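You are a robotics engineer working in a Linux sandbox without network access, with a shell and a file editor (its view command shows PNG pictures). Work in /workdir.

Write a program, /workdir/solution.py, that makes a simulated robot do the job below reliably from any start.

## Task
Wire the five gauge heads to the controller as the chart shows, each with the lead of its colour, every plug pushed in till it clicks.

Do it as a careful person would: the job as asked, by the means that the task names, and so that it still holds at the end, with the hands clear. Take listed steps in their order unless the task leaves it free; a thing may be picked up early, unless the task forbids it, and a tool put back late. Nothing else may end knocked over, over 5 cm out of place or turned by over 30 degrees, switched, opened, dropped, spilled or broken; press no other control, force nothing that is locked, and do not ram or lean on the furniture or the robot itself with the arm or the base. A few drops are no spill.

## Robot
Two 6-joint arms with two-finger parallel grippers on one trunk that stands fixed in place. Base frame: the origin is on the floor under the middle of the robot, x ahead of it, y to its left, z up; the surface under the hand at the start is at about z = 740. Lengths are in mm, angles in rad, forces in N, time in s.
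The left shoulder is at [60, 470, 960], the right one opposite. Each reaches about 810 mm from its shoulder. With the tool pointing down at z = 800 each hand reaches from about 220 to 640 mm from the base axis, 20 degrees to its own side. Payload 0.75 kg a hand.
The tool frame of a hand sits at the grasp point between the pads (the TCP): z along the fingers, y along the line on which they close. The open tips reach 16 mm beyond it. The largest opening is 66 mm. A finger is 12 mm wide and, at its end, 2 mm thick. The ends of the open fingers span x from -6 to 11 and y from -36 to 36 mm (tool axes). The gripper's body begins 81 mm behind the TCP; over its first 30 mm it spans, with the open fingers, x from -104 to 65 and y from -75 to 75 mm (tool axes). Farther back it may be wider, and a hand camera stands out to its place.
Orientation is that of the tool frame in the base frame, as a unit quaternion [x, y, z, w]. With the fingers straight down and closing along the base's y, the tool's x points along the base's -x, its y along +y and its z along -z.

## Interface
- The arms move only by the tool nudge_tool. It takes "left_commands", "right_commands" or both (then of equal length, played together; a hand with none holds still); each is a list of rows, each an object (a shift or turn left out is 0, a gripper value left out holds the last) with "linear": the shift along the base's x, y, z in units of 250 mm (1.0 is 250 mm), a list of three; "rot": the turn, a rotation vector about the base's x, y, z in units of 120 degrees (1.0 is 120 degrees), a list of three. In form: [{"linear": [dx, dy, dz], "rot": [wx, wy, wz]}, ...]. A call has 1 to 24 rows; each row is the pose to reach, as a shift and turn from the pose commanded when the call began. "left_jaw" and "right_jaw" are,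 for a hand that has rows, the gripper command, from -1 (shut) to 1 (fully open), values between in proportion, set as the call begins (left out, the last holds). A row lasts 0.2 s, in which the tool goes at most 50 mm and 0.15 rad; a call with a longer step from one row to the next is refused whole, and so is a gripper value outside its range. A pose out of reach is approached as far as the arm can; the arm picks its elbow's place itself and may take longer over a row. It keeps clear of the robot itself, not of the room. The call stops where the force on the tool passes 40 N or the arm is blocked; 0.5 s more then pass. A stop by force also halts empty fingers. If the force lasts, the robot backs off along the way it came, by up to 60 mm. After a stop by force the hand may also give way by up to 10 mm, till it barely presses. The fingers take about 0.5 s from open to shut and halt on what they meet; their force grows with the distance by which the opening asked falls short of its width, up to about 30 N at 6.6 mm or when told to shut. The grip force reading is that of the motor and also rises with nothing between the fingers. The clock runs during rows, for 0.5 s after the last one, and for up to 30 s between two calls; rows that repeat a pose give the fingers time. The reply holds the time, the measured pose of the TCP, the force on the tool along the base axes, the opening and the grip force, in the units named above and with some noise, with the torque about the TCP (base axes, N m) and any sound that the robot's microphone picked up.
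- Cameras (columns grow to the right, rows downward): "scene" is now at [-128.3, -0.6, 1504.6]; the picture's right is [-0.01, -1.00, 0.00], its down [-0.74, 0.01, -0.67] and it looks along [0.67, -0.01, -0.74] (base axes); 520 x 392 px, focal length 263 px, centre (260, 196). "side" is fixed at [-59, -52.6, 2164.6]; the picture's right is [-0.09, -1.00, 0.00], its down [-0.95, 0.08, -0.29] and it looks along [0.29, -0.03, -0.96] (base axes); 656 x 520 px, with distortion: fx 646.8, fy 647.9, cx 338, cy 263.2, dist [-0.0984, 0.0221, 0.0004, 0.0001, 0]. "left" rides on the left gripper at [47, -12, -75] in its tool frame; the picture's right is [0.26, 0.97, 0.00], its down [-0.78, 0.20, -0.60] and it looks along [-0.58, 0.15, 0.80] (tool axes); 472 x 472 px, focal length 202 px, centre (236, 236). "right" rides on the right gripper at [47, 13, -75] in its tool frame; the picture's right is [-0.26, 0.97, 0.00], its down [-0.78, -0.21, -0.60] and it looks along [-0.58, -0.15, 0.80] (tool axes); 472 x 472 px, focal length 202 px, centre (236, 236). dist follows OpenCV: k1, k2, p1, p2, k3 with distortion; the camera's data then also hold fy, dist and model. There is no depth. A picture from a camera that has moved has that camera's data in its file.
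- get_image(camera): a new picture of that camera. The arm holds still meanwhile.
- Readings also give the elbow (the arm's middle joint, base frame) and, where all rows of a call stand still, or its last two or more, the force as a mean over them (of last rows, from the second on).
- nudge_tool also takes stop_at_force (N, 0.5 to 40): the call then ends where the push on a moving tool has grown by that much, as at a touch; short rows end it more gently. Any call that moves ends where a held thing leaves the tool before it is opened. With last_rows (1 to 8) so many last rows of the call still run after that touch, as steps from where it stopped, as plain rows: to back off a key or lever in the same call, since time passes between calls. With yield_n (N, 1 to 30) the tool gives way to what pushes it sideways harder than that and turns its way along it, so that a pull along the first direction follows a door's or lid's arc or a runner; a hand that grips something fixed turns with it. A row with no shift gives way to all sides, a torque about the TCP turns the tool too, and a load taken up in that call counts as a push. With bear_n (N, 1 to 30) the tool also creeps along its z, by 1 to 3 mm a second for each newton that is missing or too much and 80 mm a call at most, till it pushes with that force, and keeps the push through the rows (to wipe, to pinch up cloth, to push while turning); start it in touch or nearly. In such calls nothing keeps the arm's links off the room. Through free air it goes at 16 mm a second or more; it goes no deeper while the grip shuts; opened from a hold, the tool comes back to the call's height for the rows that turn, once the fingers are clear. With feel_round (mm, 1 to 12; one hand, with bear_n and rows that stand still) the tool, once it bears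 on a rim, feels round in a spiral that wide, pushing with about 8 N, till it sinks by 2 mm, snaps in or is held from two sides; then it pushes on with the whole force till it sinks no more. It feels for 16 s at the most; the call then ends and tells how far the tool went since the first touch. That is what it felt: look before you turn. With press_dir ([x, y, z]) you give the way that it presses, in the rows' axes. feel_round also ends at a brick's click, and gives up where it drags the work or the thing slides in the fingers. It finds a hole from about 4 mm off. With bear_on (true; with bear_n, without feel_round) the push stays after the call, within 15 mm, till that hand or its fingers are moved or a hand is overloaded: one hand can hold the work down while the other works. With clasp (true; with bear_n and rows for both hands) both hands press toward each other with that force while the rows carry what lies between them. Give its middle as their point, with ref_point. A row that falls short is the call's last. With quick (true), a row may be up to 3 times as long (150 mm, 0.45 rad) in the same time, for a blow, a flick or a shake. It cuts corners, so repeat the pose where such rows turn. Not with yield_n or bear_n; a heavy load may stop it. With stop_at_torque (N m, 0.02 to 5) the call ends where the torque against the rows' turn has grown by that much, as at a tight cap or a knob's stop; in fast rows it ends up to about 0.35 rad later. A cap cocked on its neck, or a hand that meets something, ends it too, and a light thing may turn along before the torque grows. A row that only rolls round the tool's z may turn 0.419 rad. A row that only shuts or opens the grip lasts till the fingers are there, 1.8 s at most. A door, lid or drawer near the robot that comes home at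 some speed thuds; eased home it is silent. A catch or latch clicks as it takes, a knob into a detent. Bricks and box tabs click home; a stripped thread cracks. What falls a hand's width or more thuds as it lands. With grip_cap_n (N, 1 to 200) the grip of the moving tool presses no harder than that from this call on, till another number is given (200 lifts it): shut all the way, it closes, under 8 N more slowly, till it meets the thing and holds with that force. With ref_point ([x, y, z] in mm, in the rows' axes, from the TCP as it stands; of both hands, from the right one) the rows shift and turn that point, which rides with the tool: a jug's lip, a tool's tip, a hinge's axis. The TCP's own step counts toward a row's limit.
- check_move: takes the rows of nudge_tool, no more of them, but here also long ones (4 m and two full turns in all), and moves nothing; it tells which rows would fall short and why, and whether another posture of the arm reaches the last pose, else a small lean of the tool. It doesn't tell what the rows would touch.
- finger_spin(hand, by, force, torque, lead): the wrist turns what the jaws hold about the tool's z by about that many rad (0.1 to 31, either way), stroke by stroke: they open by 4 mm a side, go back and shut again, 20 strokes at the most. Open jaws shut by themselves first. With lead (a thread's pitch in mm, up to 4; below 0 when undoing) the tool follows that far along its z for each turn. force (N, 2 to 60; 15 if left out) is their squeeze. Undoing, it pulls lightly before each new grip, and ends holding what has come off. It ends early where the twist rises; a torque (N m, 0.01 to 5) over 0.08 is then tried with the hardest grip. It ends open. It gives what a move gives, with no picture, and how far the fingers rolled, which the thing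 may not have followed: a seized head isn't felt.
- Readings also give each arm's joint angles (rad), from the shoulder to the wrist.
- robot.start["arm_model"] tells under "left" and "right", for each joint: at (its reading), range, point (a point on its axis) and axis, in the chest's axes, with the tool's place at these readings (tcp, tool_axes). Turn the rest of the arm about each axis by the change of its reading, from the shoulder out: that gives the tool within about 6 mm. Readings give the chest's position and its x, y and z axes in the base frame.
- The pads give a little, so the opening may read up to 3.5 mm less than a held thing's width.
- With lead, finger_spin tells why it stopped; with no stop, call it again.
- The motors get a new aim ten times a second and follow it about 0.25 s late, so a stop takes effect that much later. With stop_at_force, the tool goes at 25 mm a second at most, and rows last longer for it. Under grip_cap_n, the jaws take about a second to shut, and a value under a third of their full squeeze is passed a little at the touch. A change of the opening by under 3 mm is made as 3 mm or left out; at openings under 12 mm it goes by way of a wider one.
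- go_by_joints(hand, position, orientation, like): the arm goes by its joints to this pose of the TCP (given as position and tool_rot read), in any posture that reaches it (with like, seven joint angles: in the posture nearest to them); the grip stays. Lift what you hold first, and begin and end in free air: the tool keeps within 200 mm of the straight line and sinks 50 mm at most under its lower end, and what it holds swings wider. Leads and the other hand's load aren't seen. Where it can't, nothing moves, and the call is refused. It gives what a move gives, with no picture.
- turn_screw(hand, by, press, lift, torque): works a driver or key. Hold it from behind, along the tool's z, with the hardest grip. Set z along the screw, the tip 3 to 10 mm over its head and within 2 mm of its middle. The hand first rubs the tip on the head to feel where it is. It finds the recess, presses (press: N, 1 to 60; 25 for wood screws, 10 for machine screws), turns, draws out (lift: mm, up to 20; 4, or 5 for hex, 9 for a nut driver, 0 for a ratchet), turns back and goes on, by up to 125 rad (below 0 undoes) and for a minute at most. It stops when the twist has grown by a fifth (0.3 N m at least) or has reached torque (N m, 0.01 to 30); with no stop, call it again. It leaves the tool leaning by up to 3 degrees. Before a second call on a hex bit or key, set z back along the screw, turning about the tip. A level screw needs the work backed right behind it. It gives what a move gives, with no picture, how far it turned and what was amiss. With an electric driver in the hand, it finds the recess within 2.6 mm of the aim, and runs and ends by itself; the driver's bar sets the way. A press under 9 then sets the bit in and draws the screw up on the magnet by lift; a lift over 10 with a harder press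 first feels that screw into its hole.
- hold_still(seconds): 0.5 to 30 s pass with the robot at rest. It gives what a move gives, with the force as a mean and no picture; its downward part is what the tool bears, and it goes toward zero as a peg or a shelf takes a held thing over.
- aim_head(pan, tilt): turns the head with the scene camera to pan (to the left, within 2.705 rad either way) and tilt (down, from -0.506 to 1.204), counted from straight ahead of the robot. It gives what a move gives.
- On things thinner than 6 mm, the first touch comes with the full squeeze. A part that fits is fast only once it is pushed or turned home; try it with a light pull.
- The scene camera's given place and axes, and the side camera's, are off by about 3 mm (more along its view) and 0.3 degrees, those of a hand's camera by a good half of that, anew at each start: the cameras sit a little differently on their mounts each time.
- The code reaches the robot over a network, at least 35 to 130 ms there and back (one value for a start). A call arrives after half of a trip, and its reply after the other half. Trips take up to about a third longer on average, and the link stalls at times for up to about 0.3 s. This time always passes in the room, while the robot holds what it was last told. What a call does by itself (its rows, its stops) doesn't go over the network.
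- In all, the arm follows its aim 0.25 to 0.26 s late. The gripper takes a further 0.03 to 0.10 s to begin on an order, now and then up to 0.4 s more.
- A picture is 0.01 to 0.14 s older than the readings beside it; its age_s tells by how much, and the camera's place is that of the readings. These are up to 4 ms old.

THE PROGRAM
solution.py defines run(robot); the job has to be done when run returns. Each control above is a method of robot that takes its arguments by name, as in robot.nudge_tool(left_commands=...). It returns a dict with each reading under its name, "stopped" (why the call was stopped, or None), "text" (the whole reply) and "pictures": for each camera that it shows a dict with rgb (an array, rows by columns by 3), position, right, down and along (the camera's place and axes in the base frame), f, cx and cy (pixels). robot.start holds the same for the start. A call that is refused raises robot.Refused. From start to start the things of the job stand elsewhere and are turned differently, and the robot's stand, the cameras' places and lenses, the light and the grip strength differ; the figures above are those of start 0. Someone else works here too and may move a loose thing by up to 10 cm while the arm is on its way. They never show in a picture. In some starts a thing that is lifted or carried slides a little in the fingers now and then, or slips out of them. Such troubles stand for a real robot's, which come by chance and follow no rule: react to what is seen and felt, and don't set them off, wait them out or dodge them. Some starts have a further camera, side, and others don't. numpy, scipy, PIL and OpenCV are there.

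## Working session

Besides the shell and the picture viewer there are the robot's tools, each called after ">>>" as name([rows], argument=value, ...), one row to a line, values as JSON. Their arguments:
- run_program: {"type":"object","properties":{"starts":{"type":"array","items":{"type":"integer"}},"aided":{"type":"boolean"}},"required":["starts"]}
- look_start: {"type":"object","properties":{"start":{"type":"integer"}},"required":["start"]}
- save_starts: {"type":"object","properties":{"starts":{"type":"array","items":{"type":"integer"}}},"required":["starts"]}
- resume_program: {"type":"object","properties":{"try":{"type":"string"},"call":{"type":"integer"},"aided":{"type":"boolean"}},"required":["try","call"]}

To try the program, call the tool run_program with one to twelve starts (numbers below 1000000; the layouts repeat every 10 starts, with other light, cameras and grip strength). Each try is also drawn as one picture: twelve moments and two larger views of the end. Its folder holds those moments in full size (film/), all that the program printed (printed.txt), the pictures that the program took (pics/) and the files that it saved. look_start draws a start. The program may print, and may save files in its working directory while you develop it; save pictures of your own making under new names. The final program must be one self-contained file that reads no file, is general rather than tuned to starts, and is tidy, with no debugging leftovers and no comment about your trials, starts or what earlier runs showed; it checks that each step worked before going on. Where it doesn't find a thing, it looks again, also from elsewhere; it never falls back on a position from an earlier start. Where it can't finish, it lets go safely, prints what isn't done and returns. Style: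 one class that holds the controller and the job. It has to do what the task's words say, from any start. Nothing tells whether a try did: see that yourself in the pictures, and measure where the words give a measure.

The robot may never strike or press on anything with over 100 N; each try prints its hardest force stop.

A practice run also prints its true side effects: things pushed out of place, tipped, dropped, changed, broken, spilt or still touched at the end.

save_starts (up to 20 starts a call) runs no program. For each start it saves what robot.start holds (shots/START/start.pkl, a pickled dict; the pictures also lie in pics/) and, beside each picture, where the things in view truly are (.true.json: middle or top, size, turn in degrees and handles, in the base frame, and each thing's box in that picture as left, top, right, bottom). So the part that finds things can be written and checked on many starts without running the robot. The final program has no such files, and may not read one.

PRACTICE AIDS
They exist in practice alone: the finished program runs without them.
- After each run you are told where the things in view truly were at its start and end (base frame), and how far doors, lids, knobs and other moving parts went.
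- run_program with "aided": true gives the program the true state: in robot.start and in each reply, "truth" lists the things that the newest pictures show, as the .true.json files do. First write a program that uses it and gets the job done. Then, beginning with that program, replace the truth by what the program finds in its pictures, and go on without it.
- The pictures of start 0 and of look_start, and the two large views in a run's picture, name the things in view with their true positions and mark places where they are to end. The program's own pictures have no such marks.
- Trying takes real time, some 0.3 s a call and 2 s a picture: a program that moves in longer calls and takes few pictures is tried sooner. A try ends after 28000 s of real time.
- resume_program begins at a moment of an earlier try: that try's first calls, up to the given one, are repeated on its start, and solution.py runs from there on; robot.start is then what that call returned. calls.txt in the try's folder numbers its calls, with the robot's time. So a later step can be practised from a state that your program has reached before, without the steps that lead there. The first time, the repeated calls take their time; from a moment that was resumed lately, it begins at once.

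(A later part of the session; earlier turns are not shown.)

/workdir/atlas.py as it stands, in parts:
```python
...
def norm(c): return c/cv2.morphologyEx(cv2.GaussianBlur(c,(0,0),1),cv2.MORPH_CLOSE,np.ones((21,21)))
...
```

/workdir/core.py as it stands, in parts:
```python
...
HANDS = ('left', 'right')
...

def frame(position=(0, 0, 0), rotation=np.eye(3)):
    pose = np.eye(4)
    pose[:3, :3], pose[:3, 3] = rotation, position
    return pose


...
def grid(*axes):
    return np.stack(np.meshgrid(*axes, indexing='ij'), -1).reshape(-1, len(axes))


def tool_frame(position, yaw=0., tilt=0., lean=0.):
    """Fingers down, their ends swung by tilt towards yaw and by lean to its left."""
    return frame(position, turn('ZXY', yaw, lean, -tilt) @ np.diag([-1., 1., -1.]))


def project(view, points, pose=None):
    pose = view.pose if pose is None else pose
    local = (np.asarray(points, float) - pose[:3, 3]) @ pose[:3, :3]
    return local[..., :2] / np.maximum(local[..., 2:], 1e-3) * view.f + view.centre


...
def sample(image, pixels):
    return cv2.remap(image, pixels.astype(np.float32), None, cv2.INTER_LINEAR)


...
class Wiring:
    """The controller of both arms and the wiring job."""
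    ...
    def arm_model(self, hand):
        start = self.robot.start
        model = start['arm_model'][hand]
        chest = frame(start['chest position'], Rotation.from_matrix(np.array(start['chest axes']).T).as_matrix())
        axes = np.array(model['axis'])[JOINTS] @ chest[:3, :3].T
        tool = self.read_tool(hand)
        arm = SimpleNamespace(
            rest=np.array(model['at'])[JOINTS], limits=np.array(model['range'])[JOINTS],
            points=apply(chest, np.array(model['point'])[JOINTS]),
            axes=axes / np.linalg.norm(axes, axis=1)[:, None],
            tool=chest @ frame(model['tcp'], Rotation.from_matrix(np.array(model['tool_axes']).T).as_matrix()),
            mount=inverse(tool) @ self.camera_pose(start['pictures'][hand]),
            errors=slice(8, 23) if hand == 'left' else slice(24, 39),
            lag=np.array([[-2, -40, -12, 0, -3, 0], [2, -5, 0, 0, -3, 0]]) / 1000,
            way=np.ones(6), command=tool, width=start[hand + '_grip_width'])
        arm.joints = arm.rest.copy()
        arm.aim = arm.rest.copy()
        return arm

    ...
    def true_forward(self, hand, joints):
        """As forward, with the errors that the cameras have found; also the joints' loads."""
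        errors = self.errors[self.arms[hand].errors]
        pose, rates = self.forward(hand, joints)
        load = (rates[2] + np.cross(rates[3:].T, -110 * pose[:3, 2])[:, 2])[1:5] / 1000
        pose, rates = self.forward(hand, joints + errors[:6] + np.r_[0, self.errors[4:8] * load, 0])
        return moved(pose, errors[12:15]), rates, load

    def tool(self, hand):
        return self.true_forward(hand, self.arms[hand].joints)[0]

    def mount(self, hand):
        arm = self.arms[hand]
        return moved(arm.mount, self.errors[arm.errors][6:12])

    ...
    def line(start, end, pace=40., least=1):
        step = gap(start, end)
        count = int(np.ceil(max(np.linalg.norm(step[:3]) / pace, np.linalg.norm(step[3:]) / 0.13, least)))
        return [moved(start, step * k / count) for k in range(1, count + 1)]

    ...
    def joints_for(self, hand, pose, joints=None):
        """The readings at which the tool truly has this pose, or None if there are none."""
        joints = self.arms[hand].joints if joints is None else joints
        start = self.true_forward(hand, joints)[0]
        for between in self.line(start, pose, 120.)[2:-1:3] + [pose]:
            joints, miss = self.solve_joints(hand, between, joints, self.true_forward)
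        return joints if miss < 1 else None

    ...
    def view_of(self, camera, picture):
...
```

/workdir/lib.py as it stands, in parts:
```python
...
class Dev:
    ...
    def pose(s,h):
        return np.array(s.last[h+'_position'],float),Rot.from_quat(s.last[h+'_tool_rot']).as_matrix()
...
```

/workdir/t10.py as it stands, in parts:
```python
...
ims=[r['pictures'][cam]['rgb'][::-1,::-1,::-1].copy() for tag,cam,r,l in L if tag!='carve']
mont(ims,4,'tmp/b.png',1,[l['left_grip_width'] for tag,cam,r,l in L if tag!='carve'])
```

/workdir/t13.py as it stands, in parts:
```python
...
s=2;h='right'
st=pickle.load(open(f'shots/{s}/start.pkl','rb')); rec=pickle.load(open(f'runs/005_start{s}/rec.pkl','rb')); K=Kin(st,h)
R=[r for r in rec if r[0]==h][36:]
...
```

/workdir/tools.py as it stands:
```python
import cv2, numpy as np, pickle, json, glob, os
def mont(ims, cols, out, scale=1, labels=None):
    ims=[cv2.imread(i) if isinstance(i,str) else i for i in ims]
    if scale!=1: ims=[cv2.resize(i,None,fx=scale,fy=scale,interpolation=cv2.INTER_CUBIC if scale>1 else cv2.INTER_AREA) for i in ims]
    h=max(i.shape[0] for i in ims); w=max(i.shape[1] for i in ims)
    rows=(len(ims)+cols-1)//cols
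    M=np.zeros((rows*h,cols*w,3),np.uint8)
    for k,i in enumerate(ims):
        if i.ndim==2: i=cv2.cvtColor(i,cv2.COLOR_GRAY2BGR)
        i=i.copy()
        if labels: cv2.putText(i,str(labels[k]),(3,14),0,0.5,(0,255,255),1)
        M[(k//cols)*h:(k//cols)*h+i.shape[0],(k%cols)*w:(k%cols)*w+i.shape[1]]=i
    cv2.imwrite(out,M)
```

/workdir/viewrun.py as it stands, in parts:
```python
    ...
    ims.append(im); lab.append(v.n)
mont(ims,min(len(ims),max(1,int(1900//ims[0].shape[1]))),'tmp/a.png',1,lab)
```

View /workdir/runs/011_start2/film.png

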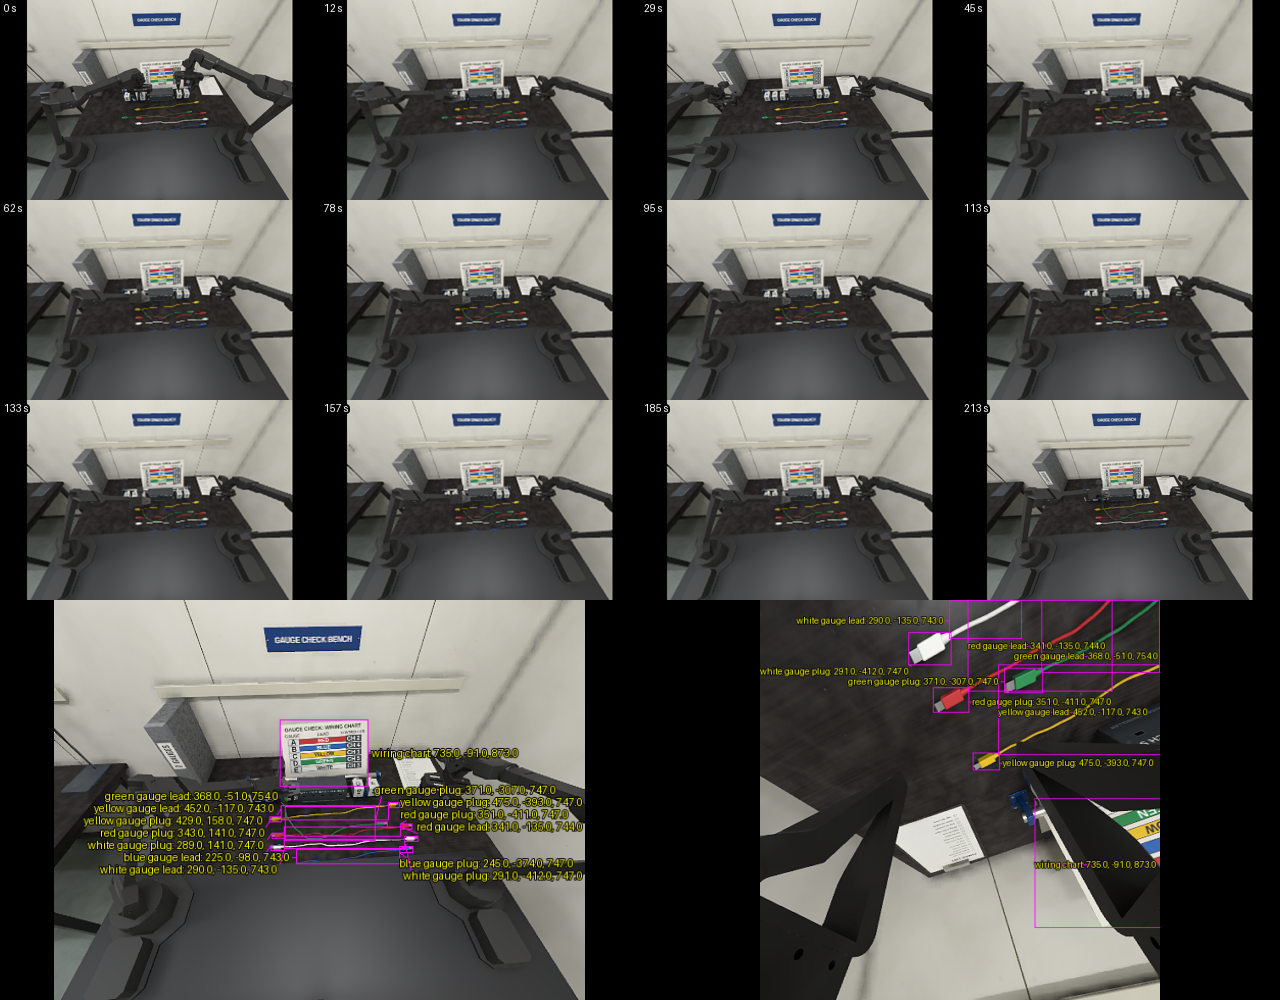

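```bash
cd /workdir; cat > t17.py <<'E'
from tools import *
from core import *
ims=[]
for s in range(10):
    st=pickle.load(open(f'shots/{s}/start.pkl','rb')); p=st['pictures']['side']
    R=np.array([p['right'],p['down'],p['along']]).T; 
    xs=np.arange(700,140,-1.5); ys=np.arange(560,-660,-1.5)
    G=grid(xs,ys); P=np.c_[G,np.full(len(G),745.)]
    L=(P-p['position'])@R
    K=np.array([[p['f'],0,p['cx']],[0,p.get('fy',p['f']),p['cy']],[0,0,1]])
    uv=cv2.projectPoints(L,np.zeros(3),np.zeros(3),K,np.array(p.get('dist',[0]*5),float))[0].reshape(len(xs),len(ys),2)-.5
    im=cv2.remap(np.ascontiguousarray(p['rgb'][...,::-1]),uv.astype(np.float32),None,cv2.INTER_CUBIC)
    im=(255*(im/255.)**.7).astype(np.uint8)
    T=[]
    for c in('side','scene','left','right'):
        t=json.load(open(f'shots/{s}/pics/000_{c}.true.json')); t=t if isinstance(t,list) else t.get('things',t.get('truth'))
        T+=t
    seen=set()
    for t in T:
        if 'plug' in t['name'] and (t['name'],tuple(t['centre'])) not in seen:
            seen.add((t['name'],tuple(t['centre'])))
            x,y,z=t['centre']; q=(int((560-y)/1.5),int((700-x)/1.5)); a=np.radians(t['yaw']+90)
            cv2.circle(im,q,16,(255,0,255),1); cv2.putText(im,t['name'][0],(q[0]+16,q[1]-8),0,.5,(255,255,255),1)
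    print(s,sorted((n[0],c[0],c[1]) for n,c in seen))
    ims.append(im)
mont(ims[:6],2,'tmp/a.png',1,list(range(6))); mont(ims[6:],2,'tmp/b.png',1,list(range(6,10)))
E
python t17.py
```

```text
0 [('b', 224.0, 132.0), ('b', 254.0, -420.0), ('g', 452.0, 257.0), ('g', 456.0, -295.0), ('r', 351.0, 44.0), ('r', 448.0, -501.0), ('w', 287.0, 299.0), ('w', 288.0, -254.0), ('y', 235.0, -250.0), ('y', 527.0, -442.0)]
1 [('b', 307.0, 98.0), ('b', 332.0, -449.0), ('g', 357.0, -280.0), ('g', 411.0, 262.0), ('r', 350.0, 118.0), ('r', 434.0, -427.0), ('w', 216.0, 334.0), ('w', 310.0, -207.0), ('y', 445.0, 131.0), ('y', 535.0, -415.0)]
2 [('b', 205.0, 178.0), ('b', 245.0, -374.0), ('g', 352.0, 257.0), ('g', 370.0, -293.0), ('r', 343.0, 139.0), ('r', 351.0, -411.0), ('w', 289.0, 141.0), ('w', 291.0, -412.0), ('y', 429.0, 158.0), ('y', 475.0, -393.0)]
3 [('b', 245.0, 90.0), ('b', 276.0, -462.0), ('g', 326.0, 188.0), ('g', 393.0, -361.0), ('r', 436.0, -550.0), ('r', 492.0, 0.0), ('w', 290.0, -317.0), ('w', 405.0, 217.0), ('y', 416.0, -439.0), ('y', 456.0, 112.0)]
4 [('b', 231.0, -395.0), ('b', 282.0, 145.0), ('g', 408.0, 305.0), ('g', 474.0, -244.0), ('r', 331.0, -256.0), ('r', 345.0, 297.0), ('w', 245.0, 305.0), ('w', 265.0, -239.0), ('y', 367.0, -406.0), ('y', 395.0, 144.0)]
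5 [('b', 263.0, 187.0), ('b', 290.0, -362.0), ('g', 396.0, -253.0), ('g', 414.0, 298.0), ('r', 357.0, 175.0), ('r', 374.0, -378.0), ('w', 266.0, -267.0), ('w', 346.0, 270.0), ('y', 467.0, 321.0), ('y', 490.0, -231.0)]
6 [('b', 222.0, 223.0), ('b', 253.0, -328.0), ('g', 407.0, -302.0), ('g', 496.0, 235.0), ('r', 337.0, 389.0), ('r', 350.0, -164.0), ('w', 214.0, -266.0), ('w', 264.0, 272.0), ('y', 437.0, 177.0), ('y', 486.0, -374.0)]
7 [('b', 253.0, -240.0), ('b', 361.0, 298.0), ('g', 405.0, -289.0), ('g', 441.0, 261.0), ('r', 308.0, 135.0), ('r', 359.0, -416.0), ('w', 271.0, 254.0), ('w', 320.0, -283.0), ('y', 392.0, 139.0), ('y', 530.0, -396.0)]
8 [('b', 254.0, -351.0), ('b', 306.0, 194.0), ('g', 354.0, 332.0), ('g', 356.0, -222.0), ('r', 336.0, -326.0), ('r', 470.0, 206.0), ('w', 267.0, 218.0), ('w', 291.0, -325.0), ('y', 420.0, 325.0), ('y', 426.0, -224.0)]
9 [('b', 207.0, 321.0), ('b', 225.0, -232.0), ('g', 357.0, 350.0), ('g', 369.0, -202.0), ('r', 338.0, -116.0), ('r', 345.0, 437.0), ('w', 230.0, 420.0), ('w', 288.0, -130.0), ('y', 451.0, 378.0), ('y', 487.0, -173.0)]
```

View /workdir/tmp/a.png

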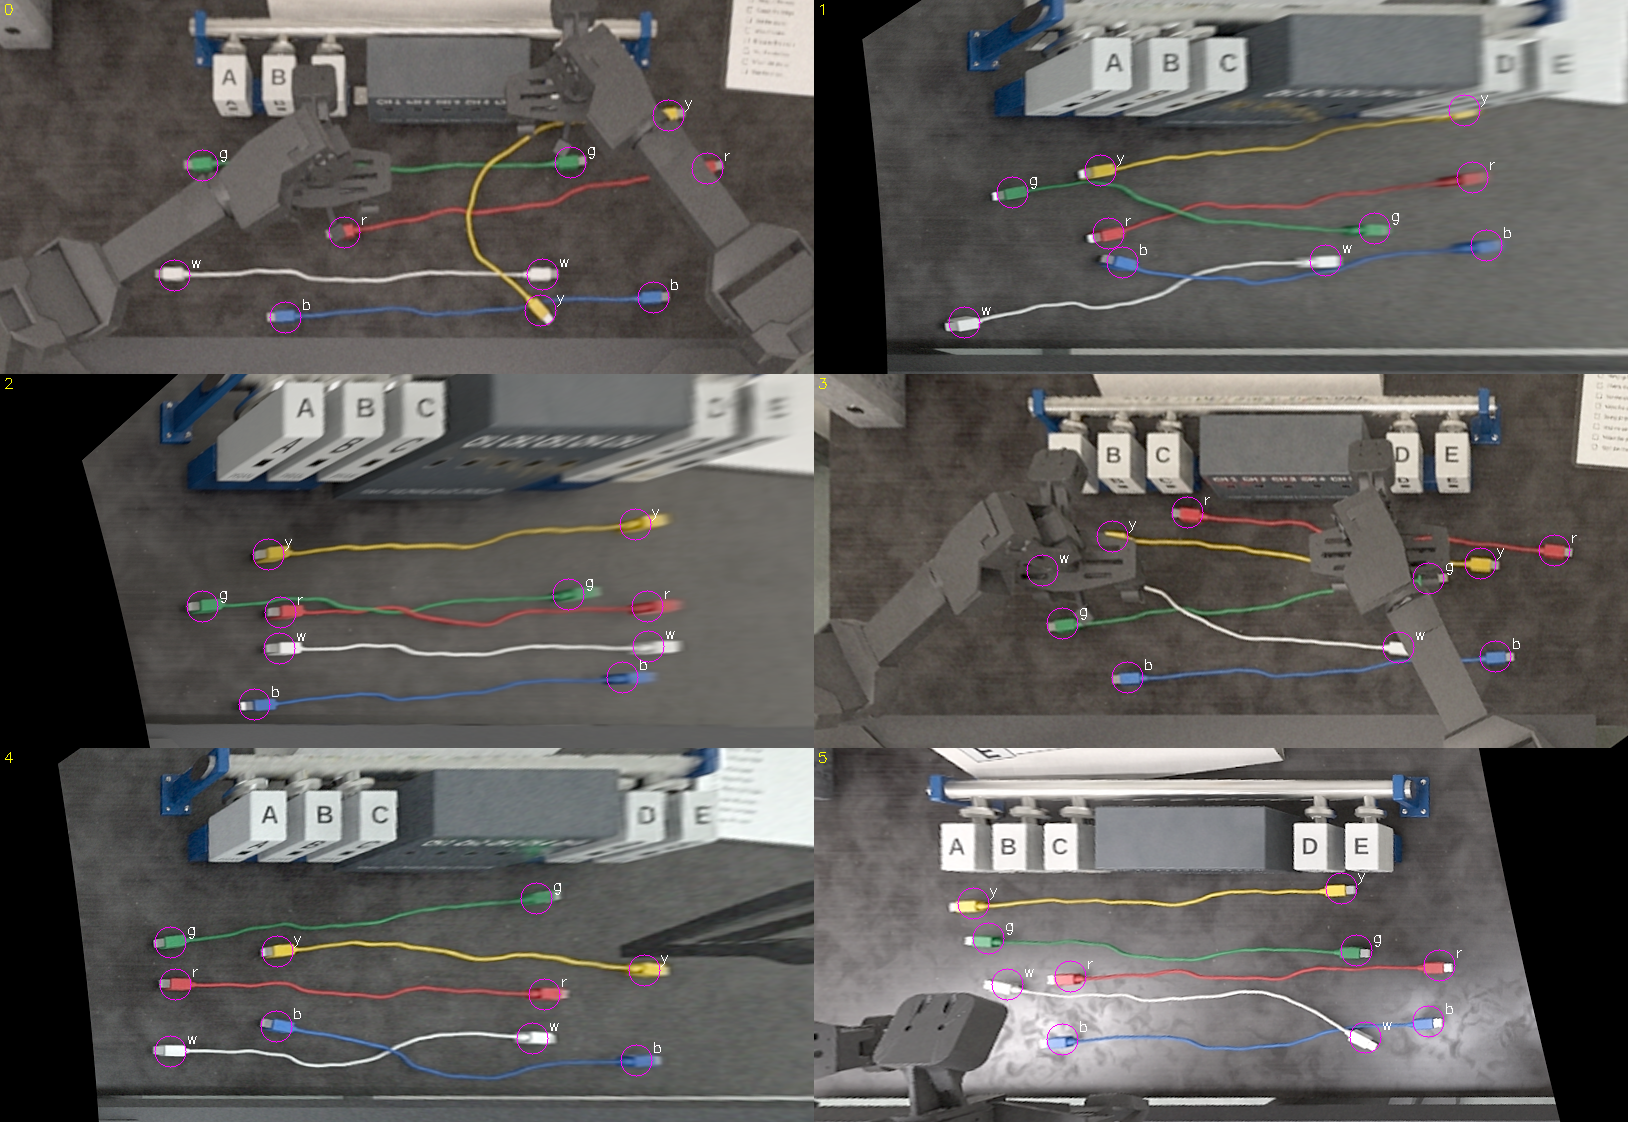

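View /workdir/tmp/b.png

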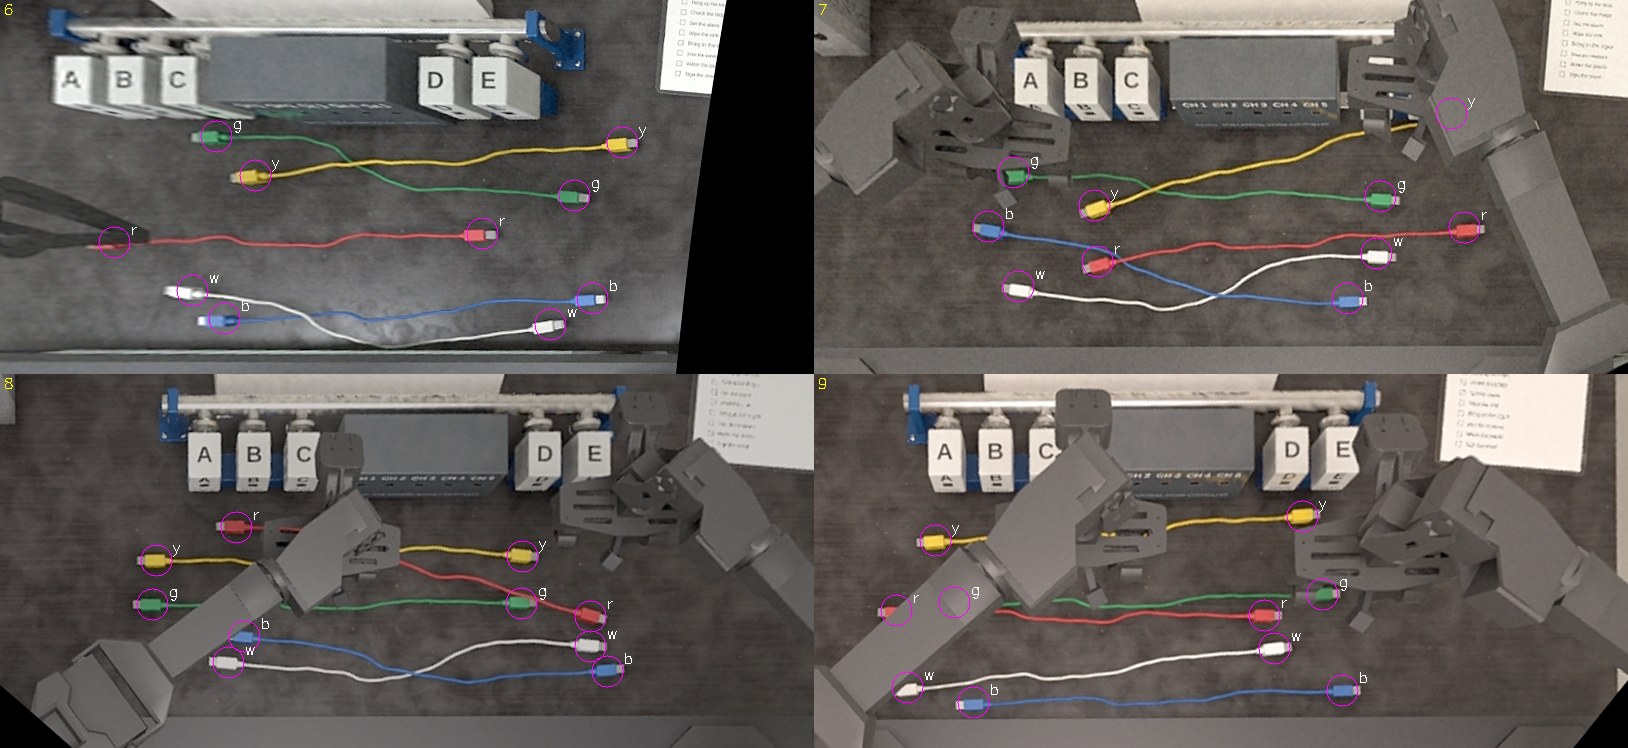

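```bash
cd /workdir; cat > t18.py <<'E'
from tools import *
from core import *
import time
np.set_printoptions(precision=2,suppress=True,linewidth=200)
class R: pass
r=R(); r.start=pickle.load(open('shots/0/start.pkl','rb')); w=Wiring(r)
for h in HANDS:
    a=w.arms[h]; print(h,'rest',a.rest,'\nlim',a.limits.T,'\npts',a.points,'\naxes',a.axes,'\ntool',a.tool[:3,3])
    print(np.linalg.norm(np.diff(np.r_[a.points,a.tool[None,:3,3]],axis=0),axis=1))
print(r.start['text'][:1500])
t=time.time()
for i in range(100): w.true_forward('left',w.arms['left'].rest)
print((time.time()-t)*10,'ms')
h='left'
for yaw,tilt in[(90,35),(90,20),(90,0),(0,35),(-90,35),(-90,0),(0,-15)]:
    print('yaw',yaw,'tilt',tilt,'q5 (x rows 220..520, y cols 450..-200)')
    for x in range(220,521,60):
        row=[]
        for y in range(450,-201,-50):
            q=w.joints_for(h,tool_frame([x,y,760],yaw,tilt))
            row.append('  -  ' if q is None else '%5.2f'%q[4])
        print(x,' '.join(row))
E
python t18.py
```

```text
left rest [1.09 0.51 0.83 0.   1.81 1.08] 
lim [[-3.05 -1.82  0.03 -3.05 -1.83 -3.05]
 [ 3.05  1.22  3.11  3.05  2.2   3.05]] 
pts [[  59.9  470.   912.1]
 [  59.9  470.   960.1]
 [ 152.4  294.7 1193. ]
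 [ 243.3  122.4 1238.3]
 [ 288.7   36.2 1260.9]
 [ 287.9   37.5 1156.1]] 
axes [[ 0.    0.   -1.  ]
 [ 0.88  0.47  0.  ]
 [ 0.88  0.47  0.  ]
 [-0.45  0.86 -0.23]
 [ 0.88  0.47 -0.  ]
 [ 0.01 -0.01  1.  ]] 
tool [ 287.3   38.7 1061.1]
[ 48.   305.82 200.01 100.01 104.81  95.01]
right rest [0.58 0.19 1.48 0.   1.49 0.58] 
lim [[-3.05 -1.82  0.03 -3.05 -1.83 -3.05]
 [ 3.05  1.22  3.11  3.05  2.2   3.05]] 
pts [[  59.9 -470.   912. ]
 [  59.9 -470.   960.1]
 [ 155.  -407.5 1244. ]
 [ 321.5 -298.1 1226. ]
 [ 404.8 -243.4 1217.1]
 [ 403.8 -244.  1112.3]] 
axes [[ 0.    0.    1.  ]
 [-0.55  0.84  0.  ]
 [-0.55  0.84  0.  ]
 [ 0.83  0.55 -0.09]
 [-0.55  0.84  0.  ]
 [-0.01 -0.01 -1.  ]] 
tool [ 403.  -244.6 1017.3]
[ 48.1  305.86 200.04 100.05 104.81  95.01]
clock: 0.0
left_position: [287.4, 38.9, 1060.8]
left_tool_rot: [0.0, 1.0, 0.006, -0.003]
left_wrist_force: [0.0, 0.4, -0.3]
left_moment: [-0.04, 0.0, 0.0]
left_grip_width: 65.9
left_gripper_force: 0.1
left_joint angles: [1.086, 0.51, 0.0, 0.834, 0.0, 1.813, 1.084]
left_elbow: [151.9, 295.0, 1193.1]
right_position: [403.2, -244.5, 1017.3]
right_tool_rot: [-0.002, 1.0, -0.003, -0.004]
right_wrist_force: [0.2, 0.5, -0.3]
right_moment: [0.01, -0.02, 0.01]
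right_grip_width: 65.9
right_gripper_force: 0.0
right_joint angles: [0.581, 0.185, 0.0, 1.475, 0.0, 1.492, 0.578]
right_elbow: [154.8, -406.9, 1244.0]
chest position: [-0.1, 0.0, 960.1]
chest axes: [[1.0, 0.0, 0.0], [0.0, 1.0, 0.0], [0.0, 0.0, 1.0]]
head pan, tilt: [-0.007, 0.84]
0.19163131713867188 ms
yaw 90 tilt 35 q5 (x rows 220..520, y cols 450..-200)
220  0.72  0.81  0.91  1.02  1.13  1.25  1.37  1.52  1.69   -     -     -     -     -  
280  0.79  0.88  0.97  1.07  1.18  1.29  1.42  1.57  1.78   -     -     -     -     -  
340  0.86  0.94  1.03  1.13  1.23  1.35  1.49  1.65   -     -     -     -     -     -  
400  0.93  1.01  1.10  1.20  1.31  1.43  1.58   -     -     -     -     -     -     -  
460  1.02  1.10  1.19  1.29  1.41  1.55  1.75   -     -     -     -     -     -     -  
520  1.12  1.21  1.30  1.41  1.55   -     -     -     -     -     -     -     -     -  
yaw 90 tilt 20 q5 (x rows 220..520, y cols 450..-200)
220  0.48  0.56  0.65  0.75  0.84  0.95  1.06  1.18  1.32  1.50   -     -     -     -  
280  0.56  0.63  0.71  0.80  0.89  1.00  1.11  1.23  1.38  1.59   -     -     -     -  
340  0.64  0.71  0.78  0.87  0.96  1.06  1.17  1.30  1.47   -     -     -     -     -  
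400  0.73  0.80  0.87  0.95  1.04  1.15  1.27  1.41  1.65   -     -     -     -     -  
460  0.84  0.90  0.97  1.05  1.15  1.26  1.40  1.61   -     -     -     -     -     -  
520  0.96  1.02  1.10  1.18  1.29  1.42   -     -     -     -     -     -     -     -  
yaw 90 tilt 0 q5 (x rows 220..520, y cols 450..-200)
220  0.23  0.26  0.31  0.37  0.44  0.53  0.62  0.72  0.83  0.95  1.11  1.35   -     -  
280  0.35  0.37  0.40  0.46  0.52  0.60  0.68  0.78  0.89  1.02  1.19   -     -     -  
340  0.46  0.48  0.51  0.55  0.61  0.68  0.77  0.86  0.98  1.12  1.34   -     -     -  
400  0.58  0.60  0.62  0.67  0.72  0.79  0.87  0.97  1.10  1.27   -     -     -     -  
460  0.71  0.72  0.75  0.79  0.84  0.91  1.00  1.11  1.27   -     -     -     -     -  
520  0.85  0.87  0.89  0.94  0.99  1.07  1.18  1.34   -     -     -     -     -     -  
yaw 0 tilt 35 q5 (x rows 220..520, y cols 450..-200)
220   -     -     -    0.60  0.60  0.63  0.68  0.75  0.83  0.92  1.04  1.20   -     -  
280   -     -     -    0.55  0.54  0.57  0.62  0.69  0.78  0.88  1.00  1.18   -     -  
340   -     -    0.50  0.47  0.48  0.52  0.57  0.65  0.74  0.85  0.98   -     -     -  
400   -    0.40  0.38  0.39  0.41  0.46  0.53  0.62  0.72  0.84  1.00   -     -     -  
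460  0.26  0.26  0.28  0.31  0.36  0.43  0.51  0.61  0.72  0.86   -     -     -     -  
520 -0.12  0.15  0.19  0.26  0.33  0.42  0.52  0.63  0.76  0.94   -     -     -     -  
yaw -90 tilt 35 q5 (x rows 220..520, y cols 450..-200)
220  0.66   -     -     -    0.56  0.49  0.42  0.34  0.28  0.24  0.25  0.32  0.44  0.63
280  0.73  0.68  0.63  0.59  0.54  0.49  0.44  0.38  0.34  0.33  0.36  0.43  0.55   -  
340  0.80  0.74  0.68  0.63  0.58  0.53  0.49  0.46  0.44  0.44  0.48  0.56  0.71   -  
400  0.88  0.81  0.75  0.70  0.65  0.61  0.57  0.55  0.55  0.56  0.62  0.72   -     -  
460  0.96  0.90  0.84  0.78  0.74  0.70  0.68  0.67  0.68  0.71  0.79   -     -     -  
520  1.06  1.00  0.94  0.89  0.85  0.83  0.81  0.81  0.84  0.92   -     -     -     -  
yaw -90 tilt 0 q5 (x rows 220..520, y cols 450..-200)
220  0.23  0.26  0.31  0.37  0.45  0.53  0.62  0.72  0.83  0.95  1.11  1.36   -     -  
280  0.35  0.37  0.40  0.46  0.52  0.60  0.68  0.78  0.89  1.02  1.20   -     -     -  
340  0.46  0.48  0.51  0.56  0.61  0.69  0.77  0.86  0.98  1.12  1.34   -     -     -  
400  0.58  0.60  0.62  0.67  0.72  0.79  0.87  0.97  1.10  1.28   -     -     -     -  
460  0.71  0.72  0.75  0.79  0.84  0.91  1.00  1.11  1.28   -     -     -     -     -  
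520  0.85  0.87  0.89  0.94  0.99  1.07  1.18  1.34   -     -     -     -     -     -  
yaw 0 tilt -15 q5 (x rows 220..520, y cols 450..-200)
220  0.56  0.58  0.60  0.64  0.69  0.76  0.83  0.91  1.00  1.12  1.28   -     -     -  
280  0.68  0.70  0.72  0.75  0.80  0.86  0.93  1.01  1.11  1.24  1.43   -     -     -  
340  0.81  0.82  0.84  0.87  0.92  0.97  1.04  1.13  1.24  1.39   -     -     -     -  
400  0.94  0.95  0.97  1.00  1.05  1.10  1.18  1.28  1.42   -     -     -     -     -  
460  1.08  1.09  1.11  1.15  1.20  1.26  1.35  1.49   -     -     -     -     -     -  
520  1.25  1.26  1.29  1.33  1.39  1.49   -     -     -     -     -     -     -     -  
```

```bash
cd /workdir; cat > t19.py <<'E'
from tools import *
from core import *
np.set_printoptions(precision=2,suppress=True,linewidth=200)
for s in range(10):
    T={}
    for c in('side','scene','left','right'):
        t=json.load(open(f'shots/{s}/pics/000_{c}.true.json')); t=t if isinstance(t,list) else t.get('things',t.get('truth'))
        for a in t:
            if 'plug' not in a['name'] and 'lead' not in a['name']: T[a['name']]=(a.get('centre'),a.get('size'),a.get('yaw'))
    print(s,T)
class R: pass
r=R(); r.start=pickle.load(open('shots/0/start.pkl','rb')); w=Wiring(r)
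h='left'; p=r.start['pictures'][h]; ims=[]
xs=np.arange(600,140,-3.); ys=np.arange(700,-300,-3.); G=grid(xs,ys); P=np.c_[G,np.full(len(G),747.)]
for (x,y,z,yaw,tilt,op) in[(360,400,940,0,-15,66),(360,400,940,0,-15,0),(430,400,940,0,-30,66),(400,400,940,15,-25,66),(400,400,940,-15,-25,66),(400,300,1000,-15,-25,66),(350,400,940,90,-25,66),(350,400,940,-90,-25,66)]:
    w.arms[h].width=op; v=w.view_of(h,p); pose=tool_frame([x,y,z],yaw,tilt)@w.mount(h)
    m=sample(v.free,project(v,P,pose).reshape(len(xs),len(ys),2)).astype(float)
    d=np.linalg.norm(P-pose[:3,3],axis=1).reshape(m.shape)
    im=cv2.cvtColor((m*np.where(d<400,255,np.where(d<470,170,90))).astype(np.uint8),cv2.COLOR_GRAY2BGR)
    for X in(180,515): cv2.line(im,(0,(600-X)//3),(400,(600-X)//3),(0,0,255))
    for Y in(0,y): cv2.line(im,((700-Y)//3,0),((700-Y)//3,200),(255,0,0))
    im[-2:]=im[:,-2:]=(0,255,0)
    ims.append(im); print(x,y,z,yaw,tilt,w.joints_for(h,tool_frame([x,y,z],yaw,tilt)))
mont(ims,4,'tmp/a.png',1,list(range(8)))
E
python t19.py
```

```text
0 {'wiring chart': ([749.0, -55.0, 873.0], [420.0, 193.0, 265.0], -86.0)}
1 {}
2 {}
3 {}
4 {}
5 {}
6 {}
7 {}
8 {}
9 {}
360 400 940 0 -15 [0.2  0.08 1.9  0.05 1.41 0.18]
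360 400 940 0 -15 [0.2  0.08 1.9  0.05 1.41 0.18]
430 400 940 0 -30 [0.15 0.47 1.4  0.08 1.79 0.14]
400 400 940 15 -25 [0.11 0.3  1.64 0.16 1.61 0.35]
400 400 940 -15 -25 [ 0.21  0.32  1.61 -0.02  1.65 -0.05]
400 300 1000 -15 -25 [0.43 0.38 1.32 0.07 1.88 0.17]
350 400 940 90 -25 [-0.05 -0.11  2.18  0.48  1.14  1.3 ]
350 400 940 -90 -25 [ 0.49  0.01  2.04 -0.4   1.33 -0.94]
```

View /workdir/tmp/a.png

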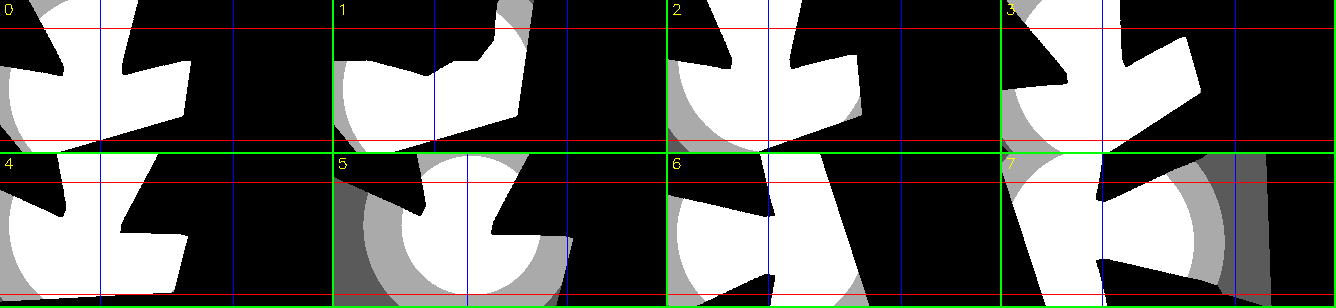

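```bash
cd /workdir; for s in 2 5 8; do echo == $s; head -26 runs/011_start$s/log.txt | cut -c1-210; done
```

```text
== 2
[5 t6 r11] coarse [514.   -61.   795.     0.02]
[8 t10 r17] rig left n 11 score 4.6 jump [ -8.53 -11.82   2.26] [-0.95 -1.16  0.12] misfit 0.7 local-global [-0.   -0.   -0.01]
[11 t13 r22] rig left n 8 score 3.5 jump [-3.85  0.38 -1.36] [ 0.08 -0.28 -0.2 ] misfit 0.4 local-global [ 0.07 -0.02  0.06]
[14 t16 r27] rig left n 7 score 3.1 jump [-0.25  0.85 -1.37] [-0.03 -0.07 -0.09] misfit 0.7 local-global [-0.16 -0.05  0.21]
[17 t19 r34] rig left n 9 score 3.8 jump [1.45 0.07 0.88] [-0.11  0.13 -0.01] misfit 0.6 local-global [-0.12 -0.05 -0.  ]
[20 t22 r39] rig left n 18 score 7.9 jump [0.41 0.12 0.37] [0.02 0.15 0.07] misfit 1.2 local-global [-0.09 -0.2  -0.01]
[23 t26 r46] rig left n 8 score 3.4 jump [ 0.74 -0.16  0.23] [-0.    0.06  0.03] misfit 0.8 local-global [-0.2   0.02  0.01]
[24 t29 r49] rig [521.65 -55.92 794.27   0.  ] sag [ 0.46  0.73 -0.44  0.31]
[24 t29 r49] left [ 0.37  0.2   0.37 -1.54 -1.65  1.09] [ 1.09 -0.92 -0.4 ] [0.1  0.09 0.  ] [-0.31 -0.14  0.32]
[24 t29 r49] right [0. 0. 0. 0. 0. 0.] [0. 0. 0.] [0. 0. 0.] [0. 0. 0.]
[29 t34 r59] table [352.2 254.4 747. ] [94.  0.  0.] fit [355.6 261.3 745.7] [94.4 -2.  -1.6] 0.8252427184466019
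[31 t37 r62] down [-0.3  -0.87  0.28 -0.    0.    0.  ] [-8.5, 9.9, 6.0]
[32 t38 r65] grip 14.9
[34 t39 r68] held q0.76 [  4.7   0.1 -12. ] [ 0.5 -0.2 -0.8] sd [0.14 0.47 0.24]
[37 t41 r76] held q0.82 [  6.7   0.6 -13. ] [-0.1 -1.4 -0.1] sd [0.13 0.38 0.24]
[41 t47 r97] rig left n 12 score 5.3 jump [ 0.32 -0.01  0.26] [-0.01  0.05 -0.08] misfit 1.0 local-global [ 0.    0.19 -0.11]
[41 t47 r97] held q0.87 [  3.   -0.4 -11.2] [ 0.2  1.5 -0.3] sd [0.39 0.12 0.25]
[47 t52 r113] rig left n 7 score 3.1 jump [-0.01 -0.36  0.07] [-0.01  0.05 -0.  ] misfit 0.9 local-global [0.01 0.28 0.05]
[47 t52 r113] held q0.75 [  3.6  -0.2 -11.6] [-0.5 -0.8 -1. ] sd [0.38 0.11 0.23]
[49 t55 r122]   app tip [-13.28   6.05  -0.34] [0.  0.1 0.3] F [-11.5, 13.2, 3.4] lag [ -3.  -7. -12.  -2.   1.  -3.]
[50 t55 r124]   app tip [-9.84  6.44 -0.28] [0.  0.1 0.3] F [-11.8, 13.0, 2.7] lag [ -2.  -8. -11.  -5.  -2.  -3.]
[51 t56 r127]   app tip [-7.18  7.08 -0.01] [0.3 0.1 0.1] F [-12.0, 11.8, 4.6] lag [ -2.  -7. -13.  -3.  -5.  -1.]
[52 t57 r130]   app tip [-5.05  5.71  0.43] [ 0.2 -0.1 -0.1] F [-12.5, 13.5, 4.0] lag [ -4.  -7. -10.  -2.  -8.  -0.]
[53 t58 r132]   app tip [-3.79  6.57 -0.7 ] [ 0.1 -0.  -0. ] F [-11.8, 11.1, 5.4] lag [ -3.  -8. -14.   1.  -5.  -3.]
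[54 t58 r134]   app tip [-3.04  5.67 -0.63] [-0.1 -0.   0. ] F [-14.1, 13.5, 4.0] lag [ -5.  -7. -16.   3.  -3.  -9.]
[55 t59 r136]   app tip [-3.03  4.84 -1.23] [-0.2  0.1  0. ] F [-16.8, 14.7, 4.7] lag [ -9.  -7. -20.   2.  -1. -15.]
== 5
[5 t6 r10] coarse [520.   -57.   795.     0.01]
[8 t10 r17] rig left n 6 score 2.1 jump [-0.73  4.37  2.91] [-2.34  1.41  1.8 ] misfit 1.2 local-global [0.01 0.   0.01]
[11 t12 r22] rig left n 4 score 1.8 jump [1.85 1.96 0.57] [-0.42  0.45 -0.18] misfit 2.7 local-global [-0.05 -0.01 -0.42]
[14 t16 r28] rig left n 10 score 4.1 jump [-0.61 -0.9   2.36] [-1.7   1.3   1.46] misfit 3.5 local-global [ 1.87 -0.36 -0.99]
[17 t19 r35] rig left n 10 score 4.3 jump [3.06 0.85 0.18] [-0.43 -0.34  0.74] misfit 1.1 local-global [-0.22 -0.19 -0.02]
[20 t22 r40] rig left n 13 score 5.6 jump [0.85 0.26 0.48] [ 0.08 -0.01  0.04] misfit 1.2 local-global [-0.2  -0.25 -0.19]
[23 t26 r46] rig left n 9 score 4.0 jump [ 0.32 -0.12  0.09] [-0.13 -0.09  0.14] misfit 0.9 local-global [-0.22  0.02 -0.18]
[24 t28 r50] rig [522.28 -62.23 794.68   0.01] sag [ 0.3  -0.99  0.13  0.71]
[24 t28 r50] left [-1.2  -0.29 -0.15  3.81 -1.2   1.44] [-0.1  -1.06  0.6 ] [0.06 0.11 0.  ] [-0.09  0.15  0.14]
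[24 t28 r50] right [0. 0. 0. 0. 0. 0.] [0. 0. 0.] [0. 0. 0.] [0. 0. 0.]
[29 t34 r59] table [357.1 172.4 747. ] [92.  0.  0.] fit [362.9 172.5 746.9] [92.5 -1.3 -0.4] 0.8991596638655462
[31 t36 r63] down [-0.01 -0.09  0.71  0.   -0.    0.01] [-11.2, 13.2, 7.9]
[32 t37 r66] grip 15.1
[34 t38 r69] held q0.43 [  2.9  -0.8 -11.7] [-1.9 -0.4  0. ] sd [0.16 0.77 0.4 ]
[37 t40 r76] held q0.74 [  5.3  -0.6 -12.5] [-1.9 -0.4 -0.5] sd [0.14 0.44 0.25]
[42 t47 r99] rig left n 12 score 5.2 jump [0.07 0.13 0.17] [-0.04  0.12 -0.05] misfit 0.8 local-global [0.13 0.06 0.01]
[42 t47 r99] held q0.88 [  3.5  -0.9 -11.7] [-1.6  0.1 -0.8] sd [0.36 0.12 0.22]
[45 t49 r105] rig left n 6 score 2.6 jump [-0.25 -0.07 -0.14] [-0.03  0.03 -0.04] misfit 0.7 local-global [0.21 0.15 0.08]
[45 t49 r105] held q0.96 [  4.   -0.7 -11.8] [-1.5  0.  -1.2] sd [0.35 0.11 0.21]
[47 t51 r112]   app tip [-15.36   8.17  -2.24] [ 0.5  0.1 -0.2] F [-9.5, 10.8, 4.3] lag [ -5.  -5. -13.   4.  -4. -12.]
[48 t52 r115]   app tip [-10.44   6.72  -1.28] [ 0.3  0.1 -0.2] F [-10.1, 10.6, 3.8] lag [ -5.  -6. -12.   3.  -4.  -9.]
[49 t52 r117]   app tip [-7.34  6.73 -0.46] [ 0.2  0.1 -0.1] F [-11.0, 10.6, 4.5] lag [ -4.  -5. -13.   1.  -4.  -6.]
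[50 t53 r120]   app tip [-5.24  6.47 -0.12] [ 0.1  0.1 -0.2] F [-9.6, 11.7, 3.8] lag [ -3.  -3. -15.  -1.  -3.  -0.]
[51 t54 r122]   app tip [-3.29  5.56  0.14] [ 0.   0.1 -0.3] F [-10.6, 11.7, 4.0] lag [ -2.  -4. -13.  -5.  -1.   8.]
[52 t55 r124]   app tip [-2.92  5.93 -0.75] [-0.3 -0.   0.4] F [-9.3, 10.0, 6.2] lag [ -4.  -4. -16.   0.   0. -10.]
[53 t56 r126]   app tip [-2.95  5.03 -1.33] [-0.1  0.3 -0.1] F [-14.1, 13.4, 5.0] lag [ -7.  -3. -19.  -7.   2.  -3.]
== 8
[5 t6 r10] coarse [519. -57. 795.   0.]
[8 t10 r16] rig left n 14 score 5.0 jump [ 3.36 -1.63 -1.61] [ 2.74 -2.52 -3.39] misfit 0.3 local-global [-0. -0. -0.]
[11 t13 r22] rig left n 8 score 3.0 jump [-0.15 -0.11 -0.49] [ 0.   -0.06 -0.14] misfit 0.5 local-global [0.08 0.1  0.05]
[14 t16 r27] rig left n 7 score 2.5 jump [-0.69 -0.58  0.08] [ 0.07  0.03 -0.15] misfit 0.7 local-global [0.25 0.09 0.04]
[17 t20 r34] rig left n 11 score 4.1 jump [0.38 0.3  0.52] [-0.15  0.04  0.  ] misfit 0.5 local-global [-0.05 -0.02 -0.02]
[20 t23 r38] rig left n 16 score 6.5 jump [ 0.13 -0.16  0.21] [-0.    0.14 -0.01] misfit 0.9 local-global [0.02 0.11 0.05]
[23 t26 r44] rig left n 8 score 3.3 jump [0.27 0.17 0.18] [-0.05  0.02  0.05] misfit 0.6 local-global [-0.1  -0.07 -0.11]
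[24 t29 r48] rig [517.41 -55.06 794.82   0.  ] sag [ 0.42 -0.05 -0.63 -0.03]
[24 t29 r48] left [ 1.07  0.51 -0.18 -4.29  0.26 -0.33] [-1.04 -0.65  0.51] [0.02 0.19 0.01] [ 0.06 -0.05  0.08]
[24 t29 r48] right [0. 0. 0. 0. 0. 0.] [0. 0. 0.] [0. 0. 0.] [0. 0. 0.]
[29 t35 r58] table [354.  329.4 747. ] [90.  0.  0.] fit [353.9 334.1 746.9] [90.  -0.2 -0.1] 0.9823008849557522
[31 t38 r62] down [ 0.27 -0.7   0.1  -0.    0.   -0.  ] [-8.1, 8.2, 6.2]
[32 t39 r64] grip 14.8
[34 t40 r68] held q0.91 [  6.1   0.2 -12.4] [-0.7 -1.4 -0.2] sd [0.1  0.34 0.22]
[37 t42 r76] held q0.91 [  7.3   0.6 -13.8] [-0.2 -6.3 -0.1] sd [0.1  0.37 0.25]
[41 t48 r97] rig left n 8 score 3.0 jump [0.24 0.04 0.29] [ 0.    0.07 -0.  ] misfit 0.8 local-global [-0.06 -0.03 -0.07]
[41 t48 r97] held q0.97 [  5.2   0.1 -12.6] [ 0.3 -4.9 -0.8] sd [0.29 0.09 0.24]
[44 t50 r104] rig left n 4 score 1.6 jump [-0.14 -0.16  0.  ] [-0.01  0.   -0.05] misfit 0.8 local-global [0.21 0.25 0.  ]
[44 t50 r104] held q0.96 [  5.2   0.1 -12.6] [ 0.2 -4.4 -0.5] sd [0.31 0.09 0.24]
[46 t53 r112]   app tip [-16.26   8.12  -0.83] [ 0.  -0.   0.1] F [-1.4, 1.0, -4.5] lag [ -4. -36. -10.  -5.  -4.  -2.]
[47 t54 r115]   app tip [-10.26   6.01   5.12] [-0.5 -0.4  0.1] F [-6.4, 7.7, -2.5] lag [ -4. -25. -15.  -1.  -1.  -8.]
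[48 t55 r118]   app tip [-5.81  5.87  7.85] [-0.5 -0.5 -0.3] F [-11.5, 9.8, 2.0] lag [ -1. -11. -20.  -2.   3.  -1.]
[49 t56 r121]   app tip [-3.16  3.53  7.56] [-0.5 -0.6 -0.4] F [-12.8, 12.9, 2.3] lag [ -2.  -5. -15.  -3.   2.   4.]
[50 t56 r123]   app tip [-3.37  5.14  2.17] [-0.2 -0.2 -0. ] F [-13.1, 13.0, 3.5] lag [ -3.  -6. -16.  -1.   2.  -0.]
[51 t57 r126]   app tip [-2.42  6.32  1.32] [-0.1 -0.2  0.1] F [-12.4, 11.6, 3.6] lag [ -4.  -3. -20.   3.   3.  -6.]
[52 t58 r129]   app tip [-2.25  4.78 -1.05] [0.  0.2 0.1] F [-16.2, 14.5, 4.1] lag [ -7.  -7. -16.  -2.  -2.  -6.]
```

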